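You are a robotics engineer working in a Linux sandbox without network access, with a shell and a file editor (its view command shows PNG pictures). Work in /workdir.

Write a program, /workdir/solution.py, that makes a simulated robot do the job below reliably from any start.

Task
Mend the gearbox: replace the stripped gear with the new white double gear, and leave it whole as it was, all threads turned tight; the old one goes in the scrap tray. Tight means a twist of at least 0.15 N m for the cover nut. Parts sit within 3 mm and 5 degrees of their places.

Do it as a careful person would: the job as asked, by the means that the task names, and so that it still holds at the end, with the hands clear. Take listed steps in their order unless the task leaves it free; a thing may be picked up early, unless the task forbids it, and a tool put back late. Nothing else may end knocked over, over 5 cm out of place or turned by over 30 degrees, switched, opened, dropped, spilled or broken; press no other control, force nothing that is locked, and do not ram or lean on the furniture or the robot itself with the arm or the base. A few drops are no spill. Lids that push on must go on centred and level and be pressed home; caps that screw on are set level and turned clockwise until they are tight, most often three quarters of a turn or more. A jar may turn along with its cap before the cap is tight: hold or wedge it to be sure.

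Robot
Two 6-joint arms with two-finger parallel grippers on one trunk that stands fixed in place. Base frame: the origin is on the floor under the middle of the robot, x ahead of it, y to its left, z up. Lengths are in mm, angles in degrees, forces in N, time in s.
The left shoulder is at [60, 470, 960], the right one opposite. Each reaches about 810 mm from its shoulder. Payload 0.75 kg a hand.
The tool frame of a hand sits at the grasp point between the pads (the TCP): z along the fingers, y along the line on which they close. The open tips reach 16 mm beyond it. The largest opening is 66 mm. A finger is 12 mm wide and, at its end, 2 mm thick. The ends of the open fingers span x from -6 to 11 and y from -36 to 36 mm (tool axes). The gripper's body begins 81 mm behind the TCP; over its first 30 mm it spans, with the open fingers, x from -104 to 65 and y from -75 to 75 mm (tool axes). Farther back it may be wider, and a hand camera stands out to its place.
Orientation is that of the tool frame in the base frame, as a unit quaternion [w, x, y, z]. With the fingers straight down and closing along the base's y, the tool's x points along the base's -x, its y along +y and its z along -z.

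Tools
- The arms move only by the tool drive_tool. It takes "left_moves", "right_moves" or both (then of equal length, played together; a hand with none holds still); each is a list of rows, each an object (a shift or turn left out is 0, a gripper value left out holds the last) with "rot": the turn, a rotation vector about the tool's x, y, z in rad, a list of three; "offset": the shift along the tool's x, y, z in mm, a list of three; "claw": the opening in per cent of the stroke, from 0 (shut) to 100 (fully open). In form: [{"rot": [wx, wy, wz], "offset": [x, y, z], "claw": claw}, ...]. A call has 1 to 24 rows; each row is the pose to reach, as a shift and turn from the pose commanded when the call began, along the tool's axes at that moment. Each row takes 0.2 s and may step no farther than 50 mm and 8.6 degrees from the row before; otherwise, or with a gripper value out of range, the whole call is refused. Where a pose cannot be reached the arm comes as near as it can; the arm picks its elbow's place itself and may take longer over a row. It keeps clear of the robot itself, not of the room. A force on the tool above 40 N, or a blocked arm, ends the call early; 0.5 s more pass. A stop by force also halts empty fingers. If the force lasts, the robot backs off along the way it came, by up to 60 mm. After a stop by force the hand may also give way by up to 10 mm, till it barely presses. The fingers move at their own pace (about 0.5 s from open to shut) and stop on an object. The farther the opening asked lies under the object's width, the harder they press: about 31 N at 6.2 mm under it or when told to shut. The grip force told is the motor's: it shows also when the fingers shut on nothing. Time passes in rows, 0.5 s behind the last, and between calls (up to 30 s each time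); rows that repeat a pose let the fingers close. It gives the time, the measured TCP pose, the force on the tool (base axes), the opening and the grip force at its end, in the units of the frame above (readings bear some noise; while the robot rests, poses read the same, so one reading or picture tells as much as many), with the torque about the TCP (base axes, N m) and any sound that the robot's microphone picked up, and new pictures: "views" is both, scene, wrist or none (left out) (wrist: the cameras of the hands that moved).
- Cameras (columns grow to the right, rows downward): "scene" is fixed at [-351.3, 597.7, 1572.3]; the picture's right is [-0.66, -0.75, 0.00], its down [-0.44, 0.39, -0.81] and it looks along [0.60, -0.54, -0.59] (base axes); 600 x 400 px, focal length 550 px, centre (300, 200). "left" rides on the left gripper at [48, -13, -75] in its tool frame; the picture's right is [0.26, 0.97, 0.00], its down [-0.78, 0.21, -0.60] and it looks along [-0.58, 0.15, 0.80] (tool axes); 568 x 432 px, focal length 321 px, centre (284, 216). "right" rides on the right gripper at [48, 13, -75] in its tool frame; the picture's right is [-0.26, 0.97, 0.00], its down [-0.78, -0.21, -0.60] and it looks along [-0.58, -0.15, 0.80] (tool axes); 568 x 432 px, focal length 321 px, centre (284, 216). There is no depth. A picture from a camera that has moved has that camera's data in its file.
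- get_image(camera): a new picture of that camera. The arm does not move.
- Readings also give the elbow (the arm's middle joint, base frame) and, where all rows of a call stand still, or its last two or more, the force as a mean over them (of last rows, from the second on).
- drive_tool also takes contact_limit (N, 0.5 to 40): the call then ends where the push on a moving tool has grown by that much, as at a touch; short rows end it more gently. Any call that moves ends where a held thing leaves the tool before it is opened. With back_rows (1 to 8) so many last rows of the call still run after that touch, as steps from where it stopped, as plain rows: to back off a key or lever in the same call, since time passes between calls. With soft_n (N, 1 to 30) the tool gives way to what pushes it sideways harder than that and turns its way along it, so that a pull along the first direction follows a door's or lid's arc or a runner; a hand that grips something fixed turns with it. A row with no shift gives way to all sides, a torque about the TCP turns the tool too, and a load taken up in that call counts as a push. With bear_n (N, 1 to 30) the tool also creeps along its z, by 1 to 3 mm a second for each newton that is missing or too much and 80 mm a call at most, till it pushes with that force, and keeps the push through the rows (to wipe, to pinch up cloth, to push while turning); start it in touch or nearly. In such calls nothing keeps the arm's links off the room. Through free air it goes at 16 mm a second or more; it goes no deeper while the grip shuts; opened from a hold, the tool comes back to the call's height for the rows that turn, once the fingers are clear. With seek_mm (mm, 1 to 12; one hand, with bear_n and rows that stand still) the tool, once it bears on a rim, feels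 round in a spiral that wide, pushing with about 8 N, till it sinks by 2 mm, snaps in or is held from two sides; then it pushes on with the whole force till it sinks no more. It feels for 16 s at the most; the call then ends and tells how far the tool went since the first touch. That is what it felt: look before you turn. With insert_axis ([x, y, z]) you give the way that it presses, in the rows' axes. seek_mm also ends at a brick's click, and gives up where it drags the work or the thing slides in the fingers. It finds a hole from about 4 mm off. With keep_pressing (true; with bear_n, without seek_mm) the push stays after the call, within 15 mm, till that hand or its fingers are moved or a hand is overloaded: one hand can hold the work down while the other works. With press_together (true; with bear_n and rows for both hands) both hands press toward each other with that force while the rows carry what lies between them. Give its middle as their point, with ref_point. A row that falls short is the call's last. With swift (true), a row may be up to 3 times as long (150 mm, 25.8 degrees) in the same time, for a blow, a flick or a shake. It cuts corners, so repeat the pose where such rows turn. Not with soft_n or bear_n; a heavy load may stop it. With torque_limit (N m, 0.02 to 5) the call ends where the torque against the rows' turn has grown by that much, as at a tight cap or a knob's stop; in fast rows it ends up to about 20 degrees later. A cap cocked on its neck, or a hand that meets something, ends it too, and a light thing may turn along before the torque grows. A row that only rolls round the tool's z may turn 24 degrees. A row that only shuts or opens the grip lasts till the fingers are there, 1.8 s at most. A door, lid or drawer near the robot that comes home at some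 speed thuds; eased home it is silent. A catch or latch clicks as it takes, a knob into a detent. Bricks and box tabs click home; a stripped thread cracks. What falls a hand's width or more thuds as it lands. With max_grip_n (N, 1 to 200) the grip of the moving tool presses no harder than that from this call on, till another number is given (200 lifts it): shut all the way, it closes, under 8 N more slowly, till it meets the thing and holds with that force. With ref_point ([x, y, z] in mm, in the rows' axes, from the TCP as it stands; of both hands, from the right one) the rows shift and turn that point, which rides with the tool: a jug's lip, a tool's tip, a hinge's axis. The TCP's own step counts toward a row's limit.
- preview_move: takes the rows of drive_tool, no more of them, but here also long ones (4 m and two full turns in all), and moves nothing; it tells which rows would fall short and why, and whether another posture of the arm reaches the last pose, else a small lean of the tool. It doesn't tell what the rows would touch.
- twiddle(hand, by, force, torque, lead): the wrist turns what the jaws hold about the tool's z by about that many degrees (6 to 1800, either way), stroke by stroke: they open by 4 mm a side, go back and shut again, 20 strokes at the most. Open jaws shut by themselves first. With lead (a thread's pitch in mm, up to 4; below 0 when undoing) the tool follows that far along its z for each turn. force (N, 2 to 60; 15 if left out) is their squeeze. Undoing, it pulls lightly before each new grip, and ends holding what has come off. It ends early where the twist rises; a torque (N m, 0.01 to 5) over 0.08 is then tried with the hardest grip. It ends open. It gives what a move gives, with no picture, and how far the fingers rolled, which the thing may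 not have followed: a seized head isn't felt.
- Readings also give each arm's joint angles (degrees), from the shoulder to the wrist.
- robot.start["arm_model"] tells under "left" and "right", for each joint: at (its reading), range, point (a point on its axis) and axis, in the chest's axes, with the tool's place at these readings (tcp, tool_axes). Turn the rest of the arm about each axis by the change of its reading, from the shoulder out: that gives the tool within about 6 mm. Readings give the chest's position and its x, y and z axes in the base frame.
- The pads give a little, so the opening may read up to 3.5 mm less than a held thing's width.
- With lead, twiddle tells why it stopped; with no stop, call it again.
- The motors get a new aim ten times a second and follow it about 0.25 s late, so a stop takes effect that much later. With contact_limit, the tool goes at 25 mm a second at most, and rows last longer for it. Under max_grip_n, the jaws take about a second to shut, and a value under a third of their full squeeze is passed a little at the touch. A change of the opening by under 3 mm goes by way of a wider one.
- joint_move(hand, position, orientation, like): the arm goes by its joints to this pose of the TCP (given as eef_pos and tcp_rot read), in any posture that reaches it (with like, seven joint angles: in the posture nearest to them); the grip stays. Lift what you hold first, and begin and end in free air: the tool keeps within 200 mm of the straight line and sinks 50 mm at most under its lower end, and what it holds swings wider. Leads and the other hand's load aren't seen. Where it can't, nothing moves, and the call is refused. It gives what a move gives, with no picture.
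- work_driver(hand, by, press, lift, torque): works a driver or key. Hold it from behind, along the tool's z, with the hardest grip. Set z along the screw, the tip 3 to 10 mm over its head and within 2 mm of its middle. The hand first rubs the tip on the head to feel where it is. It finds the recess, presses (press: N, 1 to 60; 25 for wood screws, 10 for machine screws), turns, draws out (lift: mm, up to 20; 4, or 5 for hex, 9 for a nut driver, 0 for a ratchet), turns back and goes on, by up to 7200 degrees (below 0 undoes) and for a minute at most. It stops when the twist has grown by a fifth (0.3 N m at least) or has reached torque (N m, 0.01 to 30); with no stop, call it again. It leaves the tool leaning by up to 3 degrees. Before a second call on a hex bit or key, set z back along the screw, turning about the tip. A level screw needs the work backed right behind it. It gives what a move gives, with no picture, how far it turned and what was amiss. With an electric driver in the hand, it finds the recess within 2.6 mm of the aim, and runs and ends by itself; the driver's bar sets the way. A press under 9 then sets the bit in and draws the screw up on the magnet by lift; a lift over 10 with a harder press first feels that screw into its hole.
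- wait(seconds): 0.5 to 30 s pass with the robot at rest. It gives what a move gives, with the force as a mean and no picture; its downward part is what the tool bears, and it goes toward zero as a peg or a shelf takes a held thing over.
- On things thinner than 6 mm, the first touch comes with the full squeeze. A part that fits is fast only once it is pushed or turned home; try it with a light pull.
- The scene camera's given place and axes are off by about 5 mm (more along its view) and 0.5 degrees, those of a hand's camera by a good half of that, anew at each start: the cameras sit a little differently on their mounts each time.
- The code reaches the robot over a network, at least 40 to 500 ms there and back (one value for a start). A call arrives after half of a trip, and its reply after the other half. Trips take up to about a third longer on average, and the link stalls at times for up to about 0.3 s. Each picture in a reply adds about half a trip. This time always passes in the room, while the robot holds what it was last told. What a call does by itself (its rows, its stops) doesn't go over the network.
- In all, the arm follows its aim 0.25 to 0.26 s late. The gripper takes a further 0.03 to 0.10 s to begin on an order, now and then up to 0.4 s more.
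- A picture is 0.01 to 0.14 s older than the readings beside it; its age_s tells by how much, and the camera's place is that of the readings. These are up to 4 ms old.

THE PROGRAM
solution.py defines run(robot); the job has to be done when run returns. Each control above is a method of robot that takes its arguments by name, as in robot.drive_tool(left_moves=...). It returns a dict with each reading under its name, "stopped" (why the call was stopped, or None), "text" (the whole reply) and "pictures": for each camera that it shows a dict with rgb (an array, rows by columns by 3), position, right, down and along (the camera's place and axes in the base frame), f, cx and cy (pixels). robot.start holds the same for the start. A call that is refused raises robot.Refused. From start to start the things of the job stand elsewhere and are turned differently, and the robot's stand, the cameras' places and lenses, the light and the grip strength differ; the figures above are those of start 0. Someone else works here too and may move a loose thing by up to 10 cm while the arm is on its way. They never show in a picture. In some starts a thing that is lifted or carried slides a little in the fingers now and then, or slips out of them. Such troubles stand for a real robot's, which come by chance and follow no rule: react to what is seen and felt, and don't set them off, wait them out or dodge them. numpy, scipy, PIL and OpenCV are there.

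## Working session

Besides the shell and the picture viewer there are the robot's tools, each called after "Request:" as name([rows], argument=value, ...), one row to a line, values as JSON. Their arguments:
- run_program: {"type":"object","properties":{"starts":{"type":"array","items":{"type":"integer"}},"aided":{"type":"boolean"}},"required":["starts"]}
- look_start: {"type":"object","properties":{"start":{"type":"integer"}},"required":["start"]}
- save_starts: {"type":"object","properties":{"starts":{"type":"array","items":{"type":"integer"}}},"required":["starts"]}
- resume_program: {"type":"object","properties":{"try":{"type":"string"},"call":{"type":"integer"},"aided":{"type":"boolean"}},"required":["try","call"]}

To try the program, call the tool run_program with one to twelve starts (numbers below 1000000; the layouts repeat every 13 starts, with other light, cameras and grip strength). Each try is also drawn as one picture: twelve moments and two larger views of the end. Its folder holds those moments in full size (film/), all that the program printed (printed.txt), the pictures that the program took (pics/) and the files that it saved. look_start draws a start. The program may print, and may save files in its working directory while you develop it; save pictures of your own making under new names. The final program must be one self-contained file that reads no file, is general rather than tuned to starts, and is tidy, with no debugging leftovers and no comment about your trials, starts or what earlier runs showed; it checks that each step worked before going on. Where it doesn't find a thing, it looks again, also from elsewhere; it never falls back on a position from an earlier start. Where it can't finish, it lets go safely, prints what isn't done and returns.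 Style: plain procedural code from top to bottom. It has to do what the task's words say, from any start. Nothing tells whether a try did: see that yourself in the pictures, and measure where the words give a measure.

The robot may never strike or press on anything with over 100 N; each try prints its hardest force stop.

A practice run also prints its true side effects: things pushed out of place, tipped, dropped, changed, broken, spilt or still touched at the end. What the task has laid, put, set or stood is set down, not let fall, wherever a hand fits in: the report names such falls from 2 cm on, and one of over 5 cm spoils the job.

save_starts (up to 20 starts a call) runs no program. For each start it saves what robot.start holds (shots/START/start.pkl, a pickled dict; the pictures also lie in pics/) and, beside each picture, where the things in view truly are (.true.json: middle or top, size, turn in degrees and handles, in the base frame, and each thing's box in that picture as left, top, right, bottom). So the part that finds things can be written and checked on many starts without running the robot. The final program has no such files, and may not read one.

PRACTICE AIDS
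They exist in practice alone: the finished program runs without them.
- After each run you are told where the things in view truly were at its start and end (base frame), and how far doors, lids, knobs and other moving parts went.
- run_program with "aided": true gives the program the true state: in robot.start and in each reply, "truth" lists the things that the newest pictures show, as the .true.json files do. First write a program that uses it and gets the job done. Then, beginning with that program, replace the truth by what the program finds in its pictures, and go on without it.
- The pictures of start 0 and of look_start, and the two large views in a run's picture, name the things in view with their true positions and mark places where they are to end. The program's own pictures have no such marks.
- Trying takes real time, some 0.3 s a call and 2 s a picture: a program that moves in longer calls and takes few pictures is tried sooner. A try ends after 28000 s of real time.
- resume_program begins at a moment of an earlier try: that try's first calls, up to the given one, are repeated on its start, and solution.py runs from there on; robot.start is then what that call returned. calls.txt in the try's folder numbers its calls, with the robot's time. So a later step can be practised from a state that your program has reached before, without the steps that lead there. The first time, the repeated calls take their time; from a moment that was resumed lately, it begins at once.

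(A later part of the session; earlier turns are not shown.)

```bash
cd /workdir; ls dev; wc -l dev/*.py; cat dev/mk.sh
```

```text
an1.py
an2.py
an3.py
an4.py
an5.py
an6.py
an7.py
ba.py
core.py
crop.py
crp.py
draw.py
ex1.py
ex2.py
ex3.py
ex4.py
ex5.py
ex6.py
ex7.py
ex8.py
ex9.py
find.py
job.py
kin.py
lab.py
lib0.py
logs.py
mk.sh
mock.py
models.py
mont.py
motion.py
motion0.py
see.py
tr.sh
trace.py
    11 dev/an1.py
    15 dev/an2.py
    13 dev/an3.py
    39 dev/an4.py
    30 dev/an5.py
    17 dev/an6.py
    27 dev/an7.py
    28 dev/ba.py
   229 dev/core.py
    15 dev/crop.py
    16 dev/crp.py
    13 dev/draw.py
    28 dev/ex1.py
    30 dev/ex2.py
    26 dev/ex3.py
    16 dev/ex4.py
    34 dev/ex5.py
    27 dev/ex6.py
    23 dev/ex7.py
   110 dev/ex8.py
    35 dev/ex9.py
   118 dev/find.py
   408 dev/job.py
    24 dev/kin.py
     7 dev/lab.py
    39 dev/lib0.py
    17 dev/logs.py
   103 dev/mock.py
    83 dev/models.py
    13 dev/mont.py
   188 dev/motion.py
    73 dev/motion0.py
   157 dev/see.py
    58 dev/trace.py
  2070 total
#!/bin/sh
cd /workdir; cat dev/core.py dev/models.py dev/find.py dev/motion.py dev/see.py dev/job.py "$@" > solution.py; python -m py_compile solution.py && echo built; python -m pyflakes solution.py 2>/dev/null
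```

```bash
cd /workdir/dev; cat core.py models.py
```

```text
import cv2
import numpy as np
from scipy.ndimage import gaussian_filter, gaussian_filter1d, map_coordinates
from scipy.spatial.transform import Rotation

TABLE = 720.0
DOWN = np.diag([-1.0, 1.0, -1.0])
STATE = {}


# ---------------------------------------------------------------- geometry

def turn(vector):
    return Rotation.from_rotvec(vector).as_matrix()


def turn_vector(R):
    return Rotation.from_matrix(R).as_rotvec()


def frame(p=(0, 0, 0), R=np.eye(3)):
    T = np.eye(4)
    T[:3, :3], T[:3, 3] = R, p
    return T


def shift(x=0.0, y=0.0, z=0.0):
    return frame((x, y, z))


def spin(degrees):
    return frame(R=turn([0, 0, np.radians(degrees)]))


def inv(T):
    return np.linalg.inv(T)


def apply(T, points):
    return np.asarray(points, float) @ T[:3, :3].T + T[:3, 3]


def step(x):
    return frame(x[:3], turn(x[3:]))


def unstep(T):
    return np.r_[T[:3, 3], turn_vector(T[:3, :3])]


def heading(T):
    return np.degrees(np.arctan2(T[1, 0], T[0, 0]))


def wrap(degrees, period=360.0):
    return (degrees + period / 2) % period - period / 2


def apart(A, B):
    return np.hypot(*(A[:2, 3] - B[:2, 3]))


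def about(point, R):
    return frame(point) @ frame(R=R) @ inv(frame(point))


def upright(T, z):
    return shift(T[0, 3], T[1, 3], z) @ spin(heading(T))


def read_pose(reply, hand):
    w, x, y, z = reply[hand + "_tcp_rot"]
    return frame(reply[hand + "_eef_pos"], Rotation.from_quat([x, y, z, w]).as_matrix())


# ---------------------------------------------------------------- pictures

def make_view(picture):
    axes = np.array([picture["right"], picture["down"], picture["along"]]).T
    rgb = np.asarray(picture["rgb"], float)
    smooth = gaussian_filter(rgb, (0.6, 0.6, 0))
    return {"pose": frame(picture["position"], Rotation.from_matrix(axes).as_matrix()),
            "f": picture["f"], "centre": np.array([picture["cx"], picture["cy"]]) - 0.5, "rgb": smooth,
            "light": np.log(smooth.mean(2) + 25),
            "red": 2.5 * (smooth[..., 0] - smooth[..., 2]) / (smooth[..., 0] + smooth[..., 2] + 40),
            "free": np.ones(rgb.shape[:2], np.uint8)}


def project(view, points):
    c = apply(inv(view["pose"]), points)
    return c[..., :2] / np.maximum(c[..., 2:], 1.0) * view["f"] + view["centre"]


def sample(image, pixels, outside=0.0):
    return map_coordinates(image, [pixels[..., 1], pixels[..., 0]], order=1, cval=outside, output=float)


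def finger_points(width, side):
    shape = np.array([[9, 0, 16], [-1.4, 0, 16], [8.3, 2.2, 16], [-1.4, 2, 16], [17, 0, -40], [-18, 0, -40],
                      [20, 25, -40], [-18, 25, -40], [20, 0, -58], [-26, 0, -58], [22, 34, -58], [-26, 34, -58.0]])
    return (shape + [0, width / 2, 0]) * [1, side, 1]


def hide(view, points, margin=3):
    hull = cv2.convexHull(np.clip(project(view, points), -3000, 3000).astype(np.int32))
    cv2.fillConvexPoly(view["free"], hull, 0)
    cv2.polylines(view["free"], [hull], True, 0, 2 * margin)


# ---------------------------------------------------------------- edge models
# An edge point is a row: place (3), direction (3; the body lies to its left seen from above), how much
# lighter and how much redder the outside is expected to be (0, 0: any contrast).

DARK, BRIGHT, GREY, ANY = (1, 0), (-1, 0), (0, 1), (0, 0)


def edges(points, directions, look):
    points = np.asarray(points, float)
    return np.c_[points, np.broadcast_to(directions, points.shape), np.tile(look, (len(points), 1))]


def line(a, b, look, spacing=3.0):
    a, b = np.array(a, float), np.array(b, float)
    length = np.linalg.norm(b - a)
    count = max(2, int(length / spacing))
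    return edges(a + np.outer((np.arange(count) + 0.5) / count, b - a), (b - a) / length, look)


def circle(x, y, z, radius, look, count=24, first=0.0, span=2 * np.pi):
    a = first + span * (np.arange(count) + 0.5) / count
    out = np.c_[np.cos(a), np.sin(a), 0 * a]
    return edges(out * radius + [x, y, z], np.cross([0, 0, 1], out), look)


def rectangle(half_x, half_y, z, corner, look):
    x, y = half_x - corner, half_y - corner
    return np.vstack([line((half_x, -y, z), (half_x, y, z), look), line((x, half_y, z), (-x, half_y, z), look),
                      line((-half_x, y, z), (-half_x, -y, z), look), line((-x, -half_y, z), (x, -half_y, z), look)])


def cylinder(eye, x, y, radius, bottom, top, outline, rim, count=12):
    """The outline of an upright cylinder as seen from the eye, and the near rim of its top."""
    toward = np.arctan2(eye[1] - y, eye[0] - x)
    half = np.arccos(min(1.0, radius / np.hypot(eye[0] - x, eye[1] - y)))
    parts = [circle(x, y, top, radius, outline, count, toward + half, 2 * np.pi - 2 * half)]
    if half > 0.5:
        parts += [circle(x, y, top, radius, rim, count, toward - half, 2 * half),
                  circle(x, y, bottom, radius, outline, count, toward - half, 2 * half)]
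        for side, (a, b) in ((1, (bottom, top)), (-1, (top, bottom))):
            u, v = x + radius * np.cos(toward + side * half), y + radius * np.sin(toward + side * half)
            parts.append(line((u, v, a), (u, v, b), outline))
    return np.vstack(parts)


def unhidden(model, eye, solids):
    """Drops the edge points that lie behind one of the upright cylinders (x, y, radius, bottom, top)."""
    P = model[:, :3]
    keep = np.ones(len(P), bool)
    for x, y, radius, bottom, top in solids:
        for z in np.linspace(bottom, top, int((top - bottom) / 2) + 2):
            hit = P[:, :2] + (eye[:2] - P[:, :2]) * ((z - P[:, 2]) / (eye[2] - P[:, 2]))[:, None]
            keep &= (P[:, 2] > z - 0.5) | (np.hypot(hit[:, 0] - x, hit[:, 1] - y) > radius)
    return model[keep]


def edge_profiles(view, T, model, reach):
    """Edge strength across each visible edge point, and how the point moves across with the body's pose."""
    P = model[:, :3]
    at = project(view, apply(T, P))
    along = project(view, apply(T, P + 0.5 * model[:, 3:6])) - at
    length = np.linalg.norm(along, axis=1)
    seen = (sample(view["free"], at) > 0.9) & (length > 0.3 * np.median(length))
    model, P, at, along = model[seen], P[seen], at[seen], along[seen] / length[seen, None]
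    across = np.c_[-along[:, 1], along[:, 0]]
    offsets = np.arange(-reach, reach + 0.01, 0.5)
    spots = at[:, None] + np.arange(-reach - 1, reach + 1.01, 0.5)[:, None] * across[:, None]
    rise = []
    for name in ("light", "red"):
        value = sum(sample(view[name], spots + k * along[:, None]) for k in (-1, 0, 1)) / 3
        rise.append(value[:, 4:] - value[:, :-4])
    free = sample(view["free"], spots) > 0.9
    look = model[:, 6:8]
    strength = np.where(look.any(1)[:, None], look[:, :1] * rise[0] + look[:, 1:] * rise[1], np.hypot(*rise))
    strength = np.maximum(strength, 0) * (free[:, 4:] & free[:, :-4])
    size = [0.1] * 3 + [0.001] * 3
    slopes = [((project(view, apply(T @ step(np.eye(6)[k] * size[k]), P)) - at) * across).sum(1) / size[k]
              for k in range(6)]
    return offsets, strength, np.array(slopes).T, model


def fit(view, T, build, spread):
    """Fits an edge model to a picture. build(eye) gives the model; spread is the doubt about T in the body's axes
    (mm and degrees). Returns the pose, the share of the visible points that lie on an edge, and their number."""
    sigma = np.r_[spread[:3], np.radians(spread[3:])]
    guess = T
    scale = view["f"] / np.linalg.norm(T[:3, 3] - view["pose"][:3, 3])
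    reach = int(np.clip(2.5 * scale * max(spread[:2]) + 4, 6, 45))
    offsets, strength, slopes, model = edge_profiles(view, T, build(apply(inv(T), view["pose"][:3, 3])), reach)
    if len(slopes) < 12:
        return T, 0.0, 0
    gain = gaussian_filter1d(strength / (strength + 0.08), 1.5, axis=1)
    gain -= gain.mean(1, keepdims=True)
    random = np.random.default_rng(0)
    tries = random.normal(size=(3000, 6)) * sigma
    for _ in range(7):
        index = np.clip(np.rint(2 * (tries @ slopes.T + reach)).astype(int), 0, len(offsets) - 1)
        score = gain[np.arange(len(slopes)), index].sum(1) - 0.5 * ((tries / sigma) ** 2).sum(1)
        best = tries[np.argsort(-score)[:40]]
        mixed = best[random.integers(40, size=(3, 1000))]
        tries = np.vstack([best, mixed[0] + 0.5 * (mixed[1] - mixed[2])])
    T = T @ step(best[0])
    for tolerance in (2.5, 1.8, 1.2, 1.0):
        offsets, strength, slopes, model = edge_profiles(view, T, build(apply(inv(T), view["pose"][:3, 3])), 5)
        if len(slopes) < 12:
            return guess, 0.0, 0
        inner = strength[:, 1:-1]
        peaks = (inner >= strength[:, :-2]) & (inner > strength[:, 2:])
        bend = np.minimum(strength[:, :-2] - 2 * inner + strength[:, 2:], -1e-9)
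        places = offsets[1:-1] + 0.25 * np.clip((strength[:, :-2] - strength[:, 2:]) / bend, -2, 2)
        worth = peaks * inner ** 2 / (inner ** 2 + 0.05 ** 2)
        x, before = np.zeros(6), unstep(inv(guess) @ T)
        for _ in range(5):
            weight = worth * np.exp(-0.5 * ((places - (slopes @ x)[:, None]) / tolerance) ** 2)
            pick = np.arange(len(slopes)), weight.argmax(1)
            weighted = slopes.T * weight[pick] / 0.8 ** 2
            x = np.linalg.solve(weighted @ slopes + np.diag(sigma ** -2.0), weighted @ places[pick] - before / sigma ** 2)
        T = T @ step(x)
    STATE["last_fit"] = (model, weight[pick], np.linalg.inv(weighted @ slopes + np.diag(sigma ** -2.0)))
    return T, float(weight[pick].mean()), len(slopes)


# ---------------------------------------------------------------- the parts
# Gearbox frame: origin in the middle of the plate's top, x toward the blue gear's end, z up.
# Loose parts have their origin in the middle of their underside.

PLATE = TABLE + 45.0
STUD_X, MIDDLE_X, BLUE_X, PINION_X = 76.0, -6.0, 32.0, -44.0
COVER_TOP, HUB_TOP, SHAFT_TOP, STUD_TOP = 44.5, 35.6, 42.0, 53.0
SEATS = {"left nut": (-STUD_X, COVER_TOP), "right nut": (STUD_X, COVER_TOP), "cover": (0.0, COVER_TOP - 8),
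         "blue gear": (BLUE_X, 11.6), "stripped gear": (MIDDLE_X, 0.6), "white gear": (MIDDLE_X, 0.6)}
HEIGHTS = {"nut": 14.1, "cover": 8.0, "blue gear": 24.0, "stripped gear": 35.0, "white gear": 35.0, "tray": 28.0}


def kind(name):
    return "nut" if name.endswith("nut") else name


def nut_edges(eye, x=0.0, z=0.0):
    return np.vstack([cylinder(eye, x, 0, 10.45, z + 3.9, z + 14.1, DARK, BRIGHT, 16),
                      circle(x, 0, z + 14.1, 3.1, DARK, 10)])


def gear_edges(eye, height):
    tooth = np.array([[25.2, -1.55, 10], [27.0, -0.95, 10], [27.9, 0, 10], [27.0, 0.95, 10], [25.2, 1.55, 10]])
    ways = np.array([[0.98, 0.2, 0], [0.9, 0.43, 0], [0, 1, 0], [-0.9, 0.43, 0], [-0.98, 0.2, 0]])
    wheel = np.vstack([edges(apply(spin(a), tooth), apply(spin(a), ways), ANY) for a in np.arange(26) * 360 / 26])
    solids = [(0, 0, 9.5, 10, height)] + [(0, 0, 13.5, 10, 22)] * (height > 30)
    return np.vstack([unhidden(wheel, eye, solids), circle(0, 0, height, 8.9, ANY, 36),
                      circle(0, 0, height, 3.3, DARK, 20)])


def cover_edges(eye, z=0.0):
    outline = rectangle(88, 22, z + 8, 8, ANY)
    near = ((eye - outline[:, :3]) * np.cross(outline[:, 3:6], [0, 0, 1])).sum(1) > 0
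    outline[near, 2] = z
    holes = [circle(x, 0, z + 8, 3.4, ANY, 12) for x in (-STUD_X, MIDDLE_X, BLUE_X, STUD_X)]
    return np.vstack([outline] + holes)


def box_edges(eye):
    fitted = STATE["fitted"]
    model = [rectangle(88.2, 36.1, 0, 4, GREY)]
    solids = [(PINION_X, 0, 14, 1, 13)]
    for name in ("left nut", "right nut"):
        x = SEATS[name][0]
        solids.append((x, 0, 5.5, 0, 36))
        if name in fitted:
            z = COVER_TOP + STATE["slack"][name]
            model.append(nut_edges(eye, x, z))
            solids.append((x, 0, 9.9, z + 4.5, z + 13.5))
        else:
            model.append(pin_edges(eye, x, COVER_TOP if "cover" in fitted else 38, STUD_TOP - 1.5))
    if "cover" in fitted:
        model.append(rectangle(88, 22, COVER_TOP, 8, ANY))
    for x, names in ((MIDDLE_X, {"stripped gear", "white gear"}), (BLUE_X, {"blue gear"})):
        if names & fitted:
            z = SEATS[min(names)][1]
            model.append(circle(x, 0, HUB_TOP, 8.9, ANY))
            solids.append((x, 0, 28, z, z + 10))
        if "cover" not in fitted:
            model.append(pin_edges(eye, x, HUB_TOP if names & fitted else 14, SHAFT_TOP - 1.2))
    return unhidden(np.vstack(model), eye, solids)


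def pin_edges(eye, x, bottom, top):
    return cylinder(eye, x, 0, 3.0, bottom, top, ANY, ANY, 6)


def part_edges(name, eye):
    if name == "gearbox":
        return box_edges(eye)
    if name == "tray":
        return rectangle(50, 60, 28, 8, (0, -1))
    if name == "cover":
        return cover_edges(eye)
    return nut_edges(eye) if kind(name) == "nut" else gear_edges(eye, HEIGHTS[name])


def finger_edges(width):
    corners = np.array([[11.66, 8.75, 0], [8.31, 2.23, 16], [9, 0, 16], [-1.4, 0, 16], [-6, 0, 0]]) + [0, width / 2, 0]
    return np.vstack([line(*(corners * [1, side, 1])[[a, b][::side]], DARK, 1.0)
                      for side in (1, -1) for a, b in ((0, 1), (2, 3), (3, 4))])
```

```bash
cd /workdir/dev; cat find.py motion.py
```

```text
# ---------------------------------------------------------------- finding things in a picture

def ramp(value, low, high):
    return np.clip((value - low) / (high - low), 0, 1)


def colour_map(view, colour):
    """How much each pixel has that colour, from 0 to 1."""
    logs = np.log(view["rgb"] + 12)
    warm, yellow, light = logs[..., 0] - logs[..., 1], logs[..., 1] - logs[..., 2], logs.mean(2)
    wood = ramp(warm, 0.16, 0.24) * ramp(warm, 0.68, 0.58) * ramp(warm - yellow, -0.02, 0.05)
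    light = light - np.average(light, weights=wood + 1e-6)
    return {"wood": wood, "grey": ramp(warm, 0.22, 0.08), "pale": ramp(warm, 0.4, 0.1),
            "white": ramp(warm, 0.22, 0.08) * ramp(light, -0.1, 0.3), "dark": ramp(light, -0.15, -0.6),
            "red": ramp(warm, 0.45, 0.7) * ramp(yellow, 0.45, 0.3), "blue": ramp(warm + yellow, 0.0, -0.3),
            "brass": ramp(yellow - warm, 0.0, 0.15)}[colour]


def from_above(view, image, xs, ys, z):
    """The image as it falls on the level z, and where that is in view."""
    pixels = project(view, np.dstack([*np.meshgrid(xs, ys, indexing="ij"), np.full((len(xs), len(ys)), z)]))
    return sample(image, pixels), sample(view["free"], pixels) > 0.9


def ring(x, radius, count):
    return circle(x, 0, 0, radius, ANY, count)[:, :2]


def grid(us, vs):
    return np.array([(u, v) for u in us for v in vs], float)


def template(name):
    """The colours of a thing as (colour, height, weight, points), and the turns at which to try them."""
    if name == "gearbox":
        us = np.linspace(-80, 80, 9)
        around = np.vstack([grid(us, (-46, 46)), grid((-98, 98), (-24, 0, 24))])
        patches = [("grey", PLATE, 1.0, grid(us, (-29, 29))), ("grey", PLATE, -0.7, around)]
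        for part in STATE["fitted"] & {"left nut", "right nut"}:
            patches.append(("dark", PLATE + 56, 0.3, ring(SEATS[part][0], 6, 4)))
        if "blue gear" in STATE["fitted"]:
            patches.append(("blue", PLATE + 22, 0.5, ring(BLUE_X, 18, 8)))
        if "cover" not in STATE["fitted"]:
            patches.append(("dark", PLATE + 10, 0.15, ring(PINION_X, 8, 4)))
        return patches, np.arange(-180, 180, 6)
    if name == "tray":
        around = np.vstack([grid((-64, 64), (-40, 0, 40)), grid((-30, 0, 30), (-74, 74))])
        inside = grid((-40, -14, 14, 40), (-50, -17, 17, 50))
        return [("red", TABLE + 20, 1.0, inside), ("red", TABLE + 20, -0.8, around)], np.arange(-90, 90, 10)
    if name == "cover":
        us = np.linspace(-81, 81, 10)
        around = np.vstack([grid(us, (-29, 29)), grid((-95, 95), (-14, -5, 5, 14))])
        inside = np.vstack([grid(us, (-15, 15)), grid((-81, 81), (-12, -4, 4, 12))])
        return [("pale", TABLE + 4, 1.0, inside), ("pale", TABLE + 4, -1.0, around)], np.arange(-90, 90, 5)
    if kind(name) == "nut":
        return [("dark", TABLE + 9, 1.0, ring(0, 6, 8)), ("dark", TABLE + 9, -1.0, ring(0, 21, 12))], [0]
    colour = {"white gear": "white", "blue gear": "blue", "stripped gear": "brass"}[name]
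    return [(colour, TABLE + 10, 1.0, ring(0, 20, 16)), (colour, TABLE + 8, -1.0, ring(0, 35, 20))], [0]


def candidates(view, name, centre, within, count):
    """The places near the centre that have the thing's colours, best first, as (score, pose)."""
    cell, border = (3.0, 40) if within > 200 else (2.0, 56)
    half = int(within / cell)
    xs, ys = (c + cell * np.arange(-half - border, half + border + 1) for c in centre[:2])
    patches, yaws = template(name)
    scores = np.zeros((len(yaws), 2 * half + 1, 2 * half + 1), np.float32)
    for colour, z, weight, points in patches:
        value, seen = from_above(view, colour_map(view, colour), xs, ys, z)
        layer = (gaussian_filter((value - 0.5) * seen, 2.0 / cell) * weight / len(points)).astype(np.float32)
        for score, yaw in zip(scores, yaws):
            for i, j in np.rint(points @ spin(yaw)[:2, :2].T / cell).astype(int) + border:
                score += layer[i:i + 2 * half + 1, j:j + 2 * half + 1]
    best, found = scores.max(0), []
    for _ in range(count):
        i, j = np.unravel_index(best.argmax(), best.shape)
        place = shift(xs[i + border], ys[j + border], PLATE if name == "gearbox" else TABLE)
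        found.append((float(best[i, j]), place @ spin(yaws[scores[:, i, j].argmax()])))
        cv2.circle(best, (int(j), int(i)), int(20 / cell), -9.0, -1)
    return found


def hide_part(view, name, T):
    """Masks what a held part hides. The clear cover only disturbs the view along its rim and at its holes."""
    height = HEIGHTS[kind(name)]
    if name == "cover":
        for us, vs in (((-88, 88), (22,)), ((-88, 88), (-22,)), ((88,), (-22, 22)), ((-88,), (-22, 22))):
            hide(view, apply(T, [(u, v, z) for u in us for v in vs for z in (0, height)]), 3)
        solids = [(x, 3.4, height) for x in (-STUD_X, MIDDLE_X, BLUE_X, STUD_X)]
    else:
        solids = [(0, 11, height)] if kind(name) == "nut" else [(0, 28, 10), (0, 10, height)]
    for x, radius, top in solids:
        hide(view, apply(T, np.vstack([circle(x, 0, z, radius, ANY)[:, :3] for z in (0, top)])), 3)


def fit_thing(view, name, T, spread):
    """The pose of a thing near T and how well it shows there, from 0 to 1."""
    turn_doubt = 7 if "gear" in name.split() else 0.1 if kind(name) == "nut" else spread[3]
    T, share, count = fit(view, T, lambda eye: part_edges(name, eye),
                          (spread[0], spread[0], spread[1], spread[2], spread[2], turn_doubt))
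    return T, share * min(1.0, count / (30 if kind(name) == "nut" else 50))


def locate(view, name, centre, within, least=0.6):
    """Searches a picture for a thing. Returns (merit, pose), or None."""
    found = []
    for score, guess in candidates(view, name, centre, within, 4):
        if score < (0.7 if name == "tray" else 0.15):
            continue
        if name in ("gearbox", "cover") and name in STATE["where"]:
            guess = guess @ spin(180 * (abs(wrap(heading(guess) - heading(STATE["where"][name]))) > 90))
        T, share = fit_thing(view, name, guess, (3, 4, 2, 3))
        twins = [P for other, P in STATE["where"].items() if other != name and kind(other) == kind(name)]
        if share > least and all(apart(T, P) > 15 for P in twins):
            found.append((score + share, T))
    return max(found, key=lambda item: item[0], default=None)


# ---------------------------------------------------------------- moving the arms
# Poses are given in a level world frame. Each arm keeps how its read pose differs from the true one (lean, rise)
# and how far it trails its command on the way down (lag).

HANDS = ("left", "right")
REACH = 586.0
HIGH = 915.0
STILL = np.zeros(6)


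class Failed(Exception):
    pass


def set_up_arms(start):
    chest = frame(start["chest position"], np.array(start["chest axes"]).T)
    for hand in HANDS:
        read = read_pose(start, hand)
        view = make_view(start["pictures"][hand])
        fingers = fit(view, read, lambda eye: finger_edges(start[hand + "_width"]), (3, 3, 3, 0.1, 0.1, 0.1))[0]
        STATE[hand] = {"aim": read, "lag": STILL, "lean": np.eye(3), "rise": 0.0, "holds": None, "grip": None,
                       "told mount": inv(read) @ view["pose"], "mount": inv(fingers) @ view["pose"],
                       "shoulder": apply(chest, start["arm_model"][hand]["point"][1])}


def corrected(hand, read):
    return frame(read[:3, 3] + [0, 0, STATE[hand]["rise"]], STATE[hand]["lean"] @ read[:3, :3])


def tool(hand):
    return corrected(hand, read_pose(STATE["reply"], hand))


def held_pose(hand):
    return tool(hand) @ STATE[hand]["grip"]


def width(hand):
    return STATE["reply"][hand + "_width"]


def roll(hand):
    return STATE["reply"][hand + "_joint angles"][6] * (1 if hand == "right" else -1)


def bearing(hand, P):
    out = P[:2, 3] - STATE[hand]["shoulder"][:2]
    return np.degrees(np.arctan2(out[1], out[0]))


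def distance(hand, P):
    return apart(P, frame(STATE[hand]["shoulder"]))


def facing(T):
    """The direction in which a hand's camera looks, seen from above."""
    return np.degrees(np.arctan2(-T[0, 1], T[1, 1]))


def tool_pose(point, yaw, tilt=0.0, pad=(0, 0, 0)):
    """The pose that has the tool's point pad at the point, facing yaw, with the fingers leaning that way by tilt."""
    return frame(point) @ spin(yaw) @ frame(R=turn([0, -np.radians(tilt), 0]) @ DOWN) @ inv(frame(pad))


def stretch(hand, T):
    return np.linalg.norm(apply(T, [0, 0, -200]) - STATE[hand]["shoulder"])


def raised(hand, T, z):
    """The pose at that height, drawn toward the shoulder as far as the arm's length demands."""
    T = shift(z=z - T[2, 3]) @ T
    back = frame(apply(spin(bearing(hand, T)), [-2, 0, 0]))
    while stretch(hand, T) > REACH + 12:
        T = back @ T
    return T


def sag(hand, T, depth):
    """The pose turned down about the shoulder. That joint is the softest, so this pushes without drifting sideways."""
    axis = apply(spin(bearing(hand, T)), [0, 1, 0])
    return about(STATE[hand]["shoulder"], turn(axis * depth / distance(hand, T))) @ T


def send(hand, rows, **options):
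    """Plays rows of (step, claw) and tells why they ended early, if they did."""
    arm = STATE[hand]
    moves = [{"offset": x[:3].tolist(), "rot": x[3:].tolist(), **({} if claw is None else {"claw": claw})}
             for x, claw in rows]
    reply = STATE["reply"] = STATE["robot"].drive_tool(**{hand + "_moves": moves}, **options)
    why = reply["stopped"] or ("out of reach" if "out of reach" in reply["text"] else None)
    anew = why or "now the measured one" in reply["text"]
    arm["aim"] = read_pose(reply, hand) if anew else arm["aim"] @ step(rows[-1][0])
    name = arm["holds"]
    if name and width(hand) < 12:
        STATE["where"][name], arm["holds"] = upright(held_pose(hand), TABLE), None
        raise Failed(f"the {name} slipped out of the hand")
    return why


def follow(hand, aims, claw=None, pace=35.0, turn_pace=8.0, rest=0, **options):
    path, a = [], STATE[hand]["aim"]
    for b in aims:
        x = unstep(inv(a) @ b)
        count = int(np.ceil(max(1, np.linalg.norm(x[:3]) / pace, np.degrees(np.linalg.norm(x[3:])) / turn_pace)))
        path += [a @ step(x * (k + 1) / count) for k in range(count)]
        a = b
    path += [a] * rest
    for k in range(0, len(path), 24):
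        why = send(hand, [(unstep(inv(STATE[hand]["aim"]) @ T), claw) for T in path[k:k + 24]], **options)
        if why:
            return why
    return None


def move(hand, *goals, **options):
    """Goes through the goals, allowing for the lag. The last leg should lead down, so that the lag stays the same."""
    arm = STATE[hand]
    why = follow(hand, [frame(goal[:3, 3] - [0, 0, arm["rise"]] + arm["lag"][:3],
                              turn(arm["lag"][3:]) @ arm["lean"].T @ goal[:3, :3]) for goal in goals], **options)
    if why:
        raise Failed(f"the {hand} arm could not go on: {why}")


def learn_lag(hand):
    aim, read = STATE[hand]["aim"], read_pose(STATE["reply"], hand)
    STATE[hand]["lag"] = np.r_[aim[:3, 3] - read[:3, 3], turn_vector(aim[:3, :3] @ read[:3, :3].T)]


def lower(hand, goal, claw=None):
    """Comes down to a goal nearby, from farther up if need be, so that the joints' friction acts the same way."""
    hop = [raised(hand, goal, goal[2, 3] + 38)] if tool(hand)[2, 3] < goal[2, 3] + 8 else []
    move(hand, *hop, goal, pace=15, claw=claw)
    learn_lag(hand)


def travel(hand, goal, claw=None):
    """Goes up, across and down to a goal in free air."""
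    here = tool(hand)
    z = max(HIGH, goal[2, 3] + 30)
    first, last = raised(hand, here, max(z, here[2, 3])), raised(hand, goal, z)
    swing = wrap(facing(goal) - bearing(hand, goal)) + roll(hand) + bearing(hand, goal) - bearing(hand, here)
    way = [first, last]
    if abs(swing) > 140:
        middle = frame((first[:3, 3] + last[:3, 3]) / 2, (spin(swing / 2) @ first)[:3, :3])
        way.insert(1, raised(hand, middle, z))
    if apart(here, goal) < 15 and abs(swing) < 140:
        way = [raised(hand, goal, goal[2, 3] + 35)]
    move(hand, *way, raised(hand, goal, goal[2, 3]), claw=claw)
    learn_lag(hand)


def lift(hand, height):
    """Draws straight up, slowly at first."""
    read = read_pose(STATE["reply"], hand)
    follow(hand, [sag(hand, read, -16), sag(hand, raised(hand, read, read[2, 3] + height), -18)], pace=8)


def relax(hand):
    """Commands the arm to where it is, so that it neither presses nor creeps."""
    follow(hand, [sag(hand, read_pose(STATE["reply"], hand), -2)])


def set_claw(hand, claw):
    send(hand, [(STILL, claw)])


def rolling(angle, claw, pace=23.9):
    count = max(1, int(np.ceil(abs(angle) / pace)))
    return [(np.r_[0, 0, 0, 0, 0, np.radians(angle) * (k + 1) / count], claw) for k in range(count)]


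def downward(hand):
    return (-STATE[hand]["aim"][2, :3]).tolist()


def rest_pose(hand):
    return tool_pose(STATE[hand]["shoulder"] * [1, 0.85, 1] + [210, 0, 40], 0)


def retire(hand):
    if np.linalg.norm(tool(hand)[:3, 3] - rest_pose(hand)[:3, 3]) > 40:
        travel(hand, rest_pose(hand))


def make_room_for(hand):
    retire("left" if hand == "right" else "right")
```

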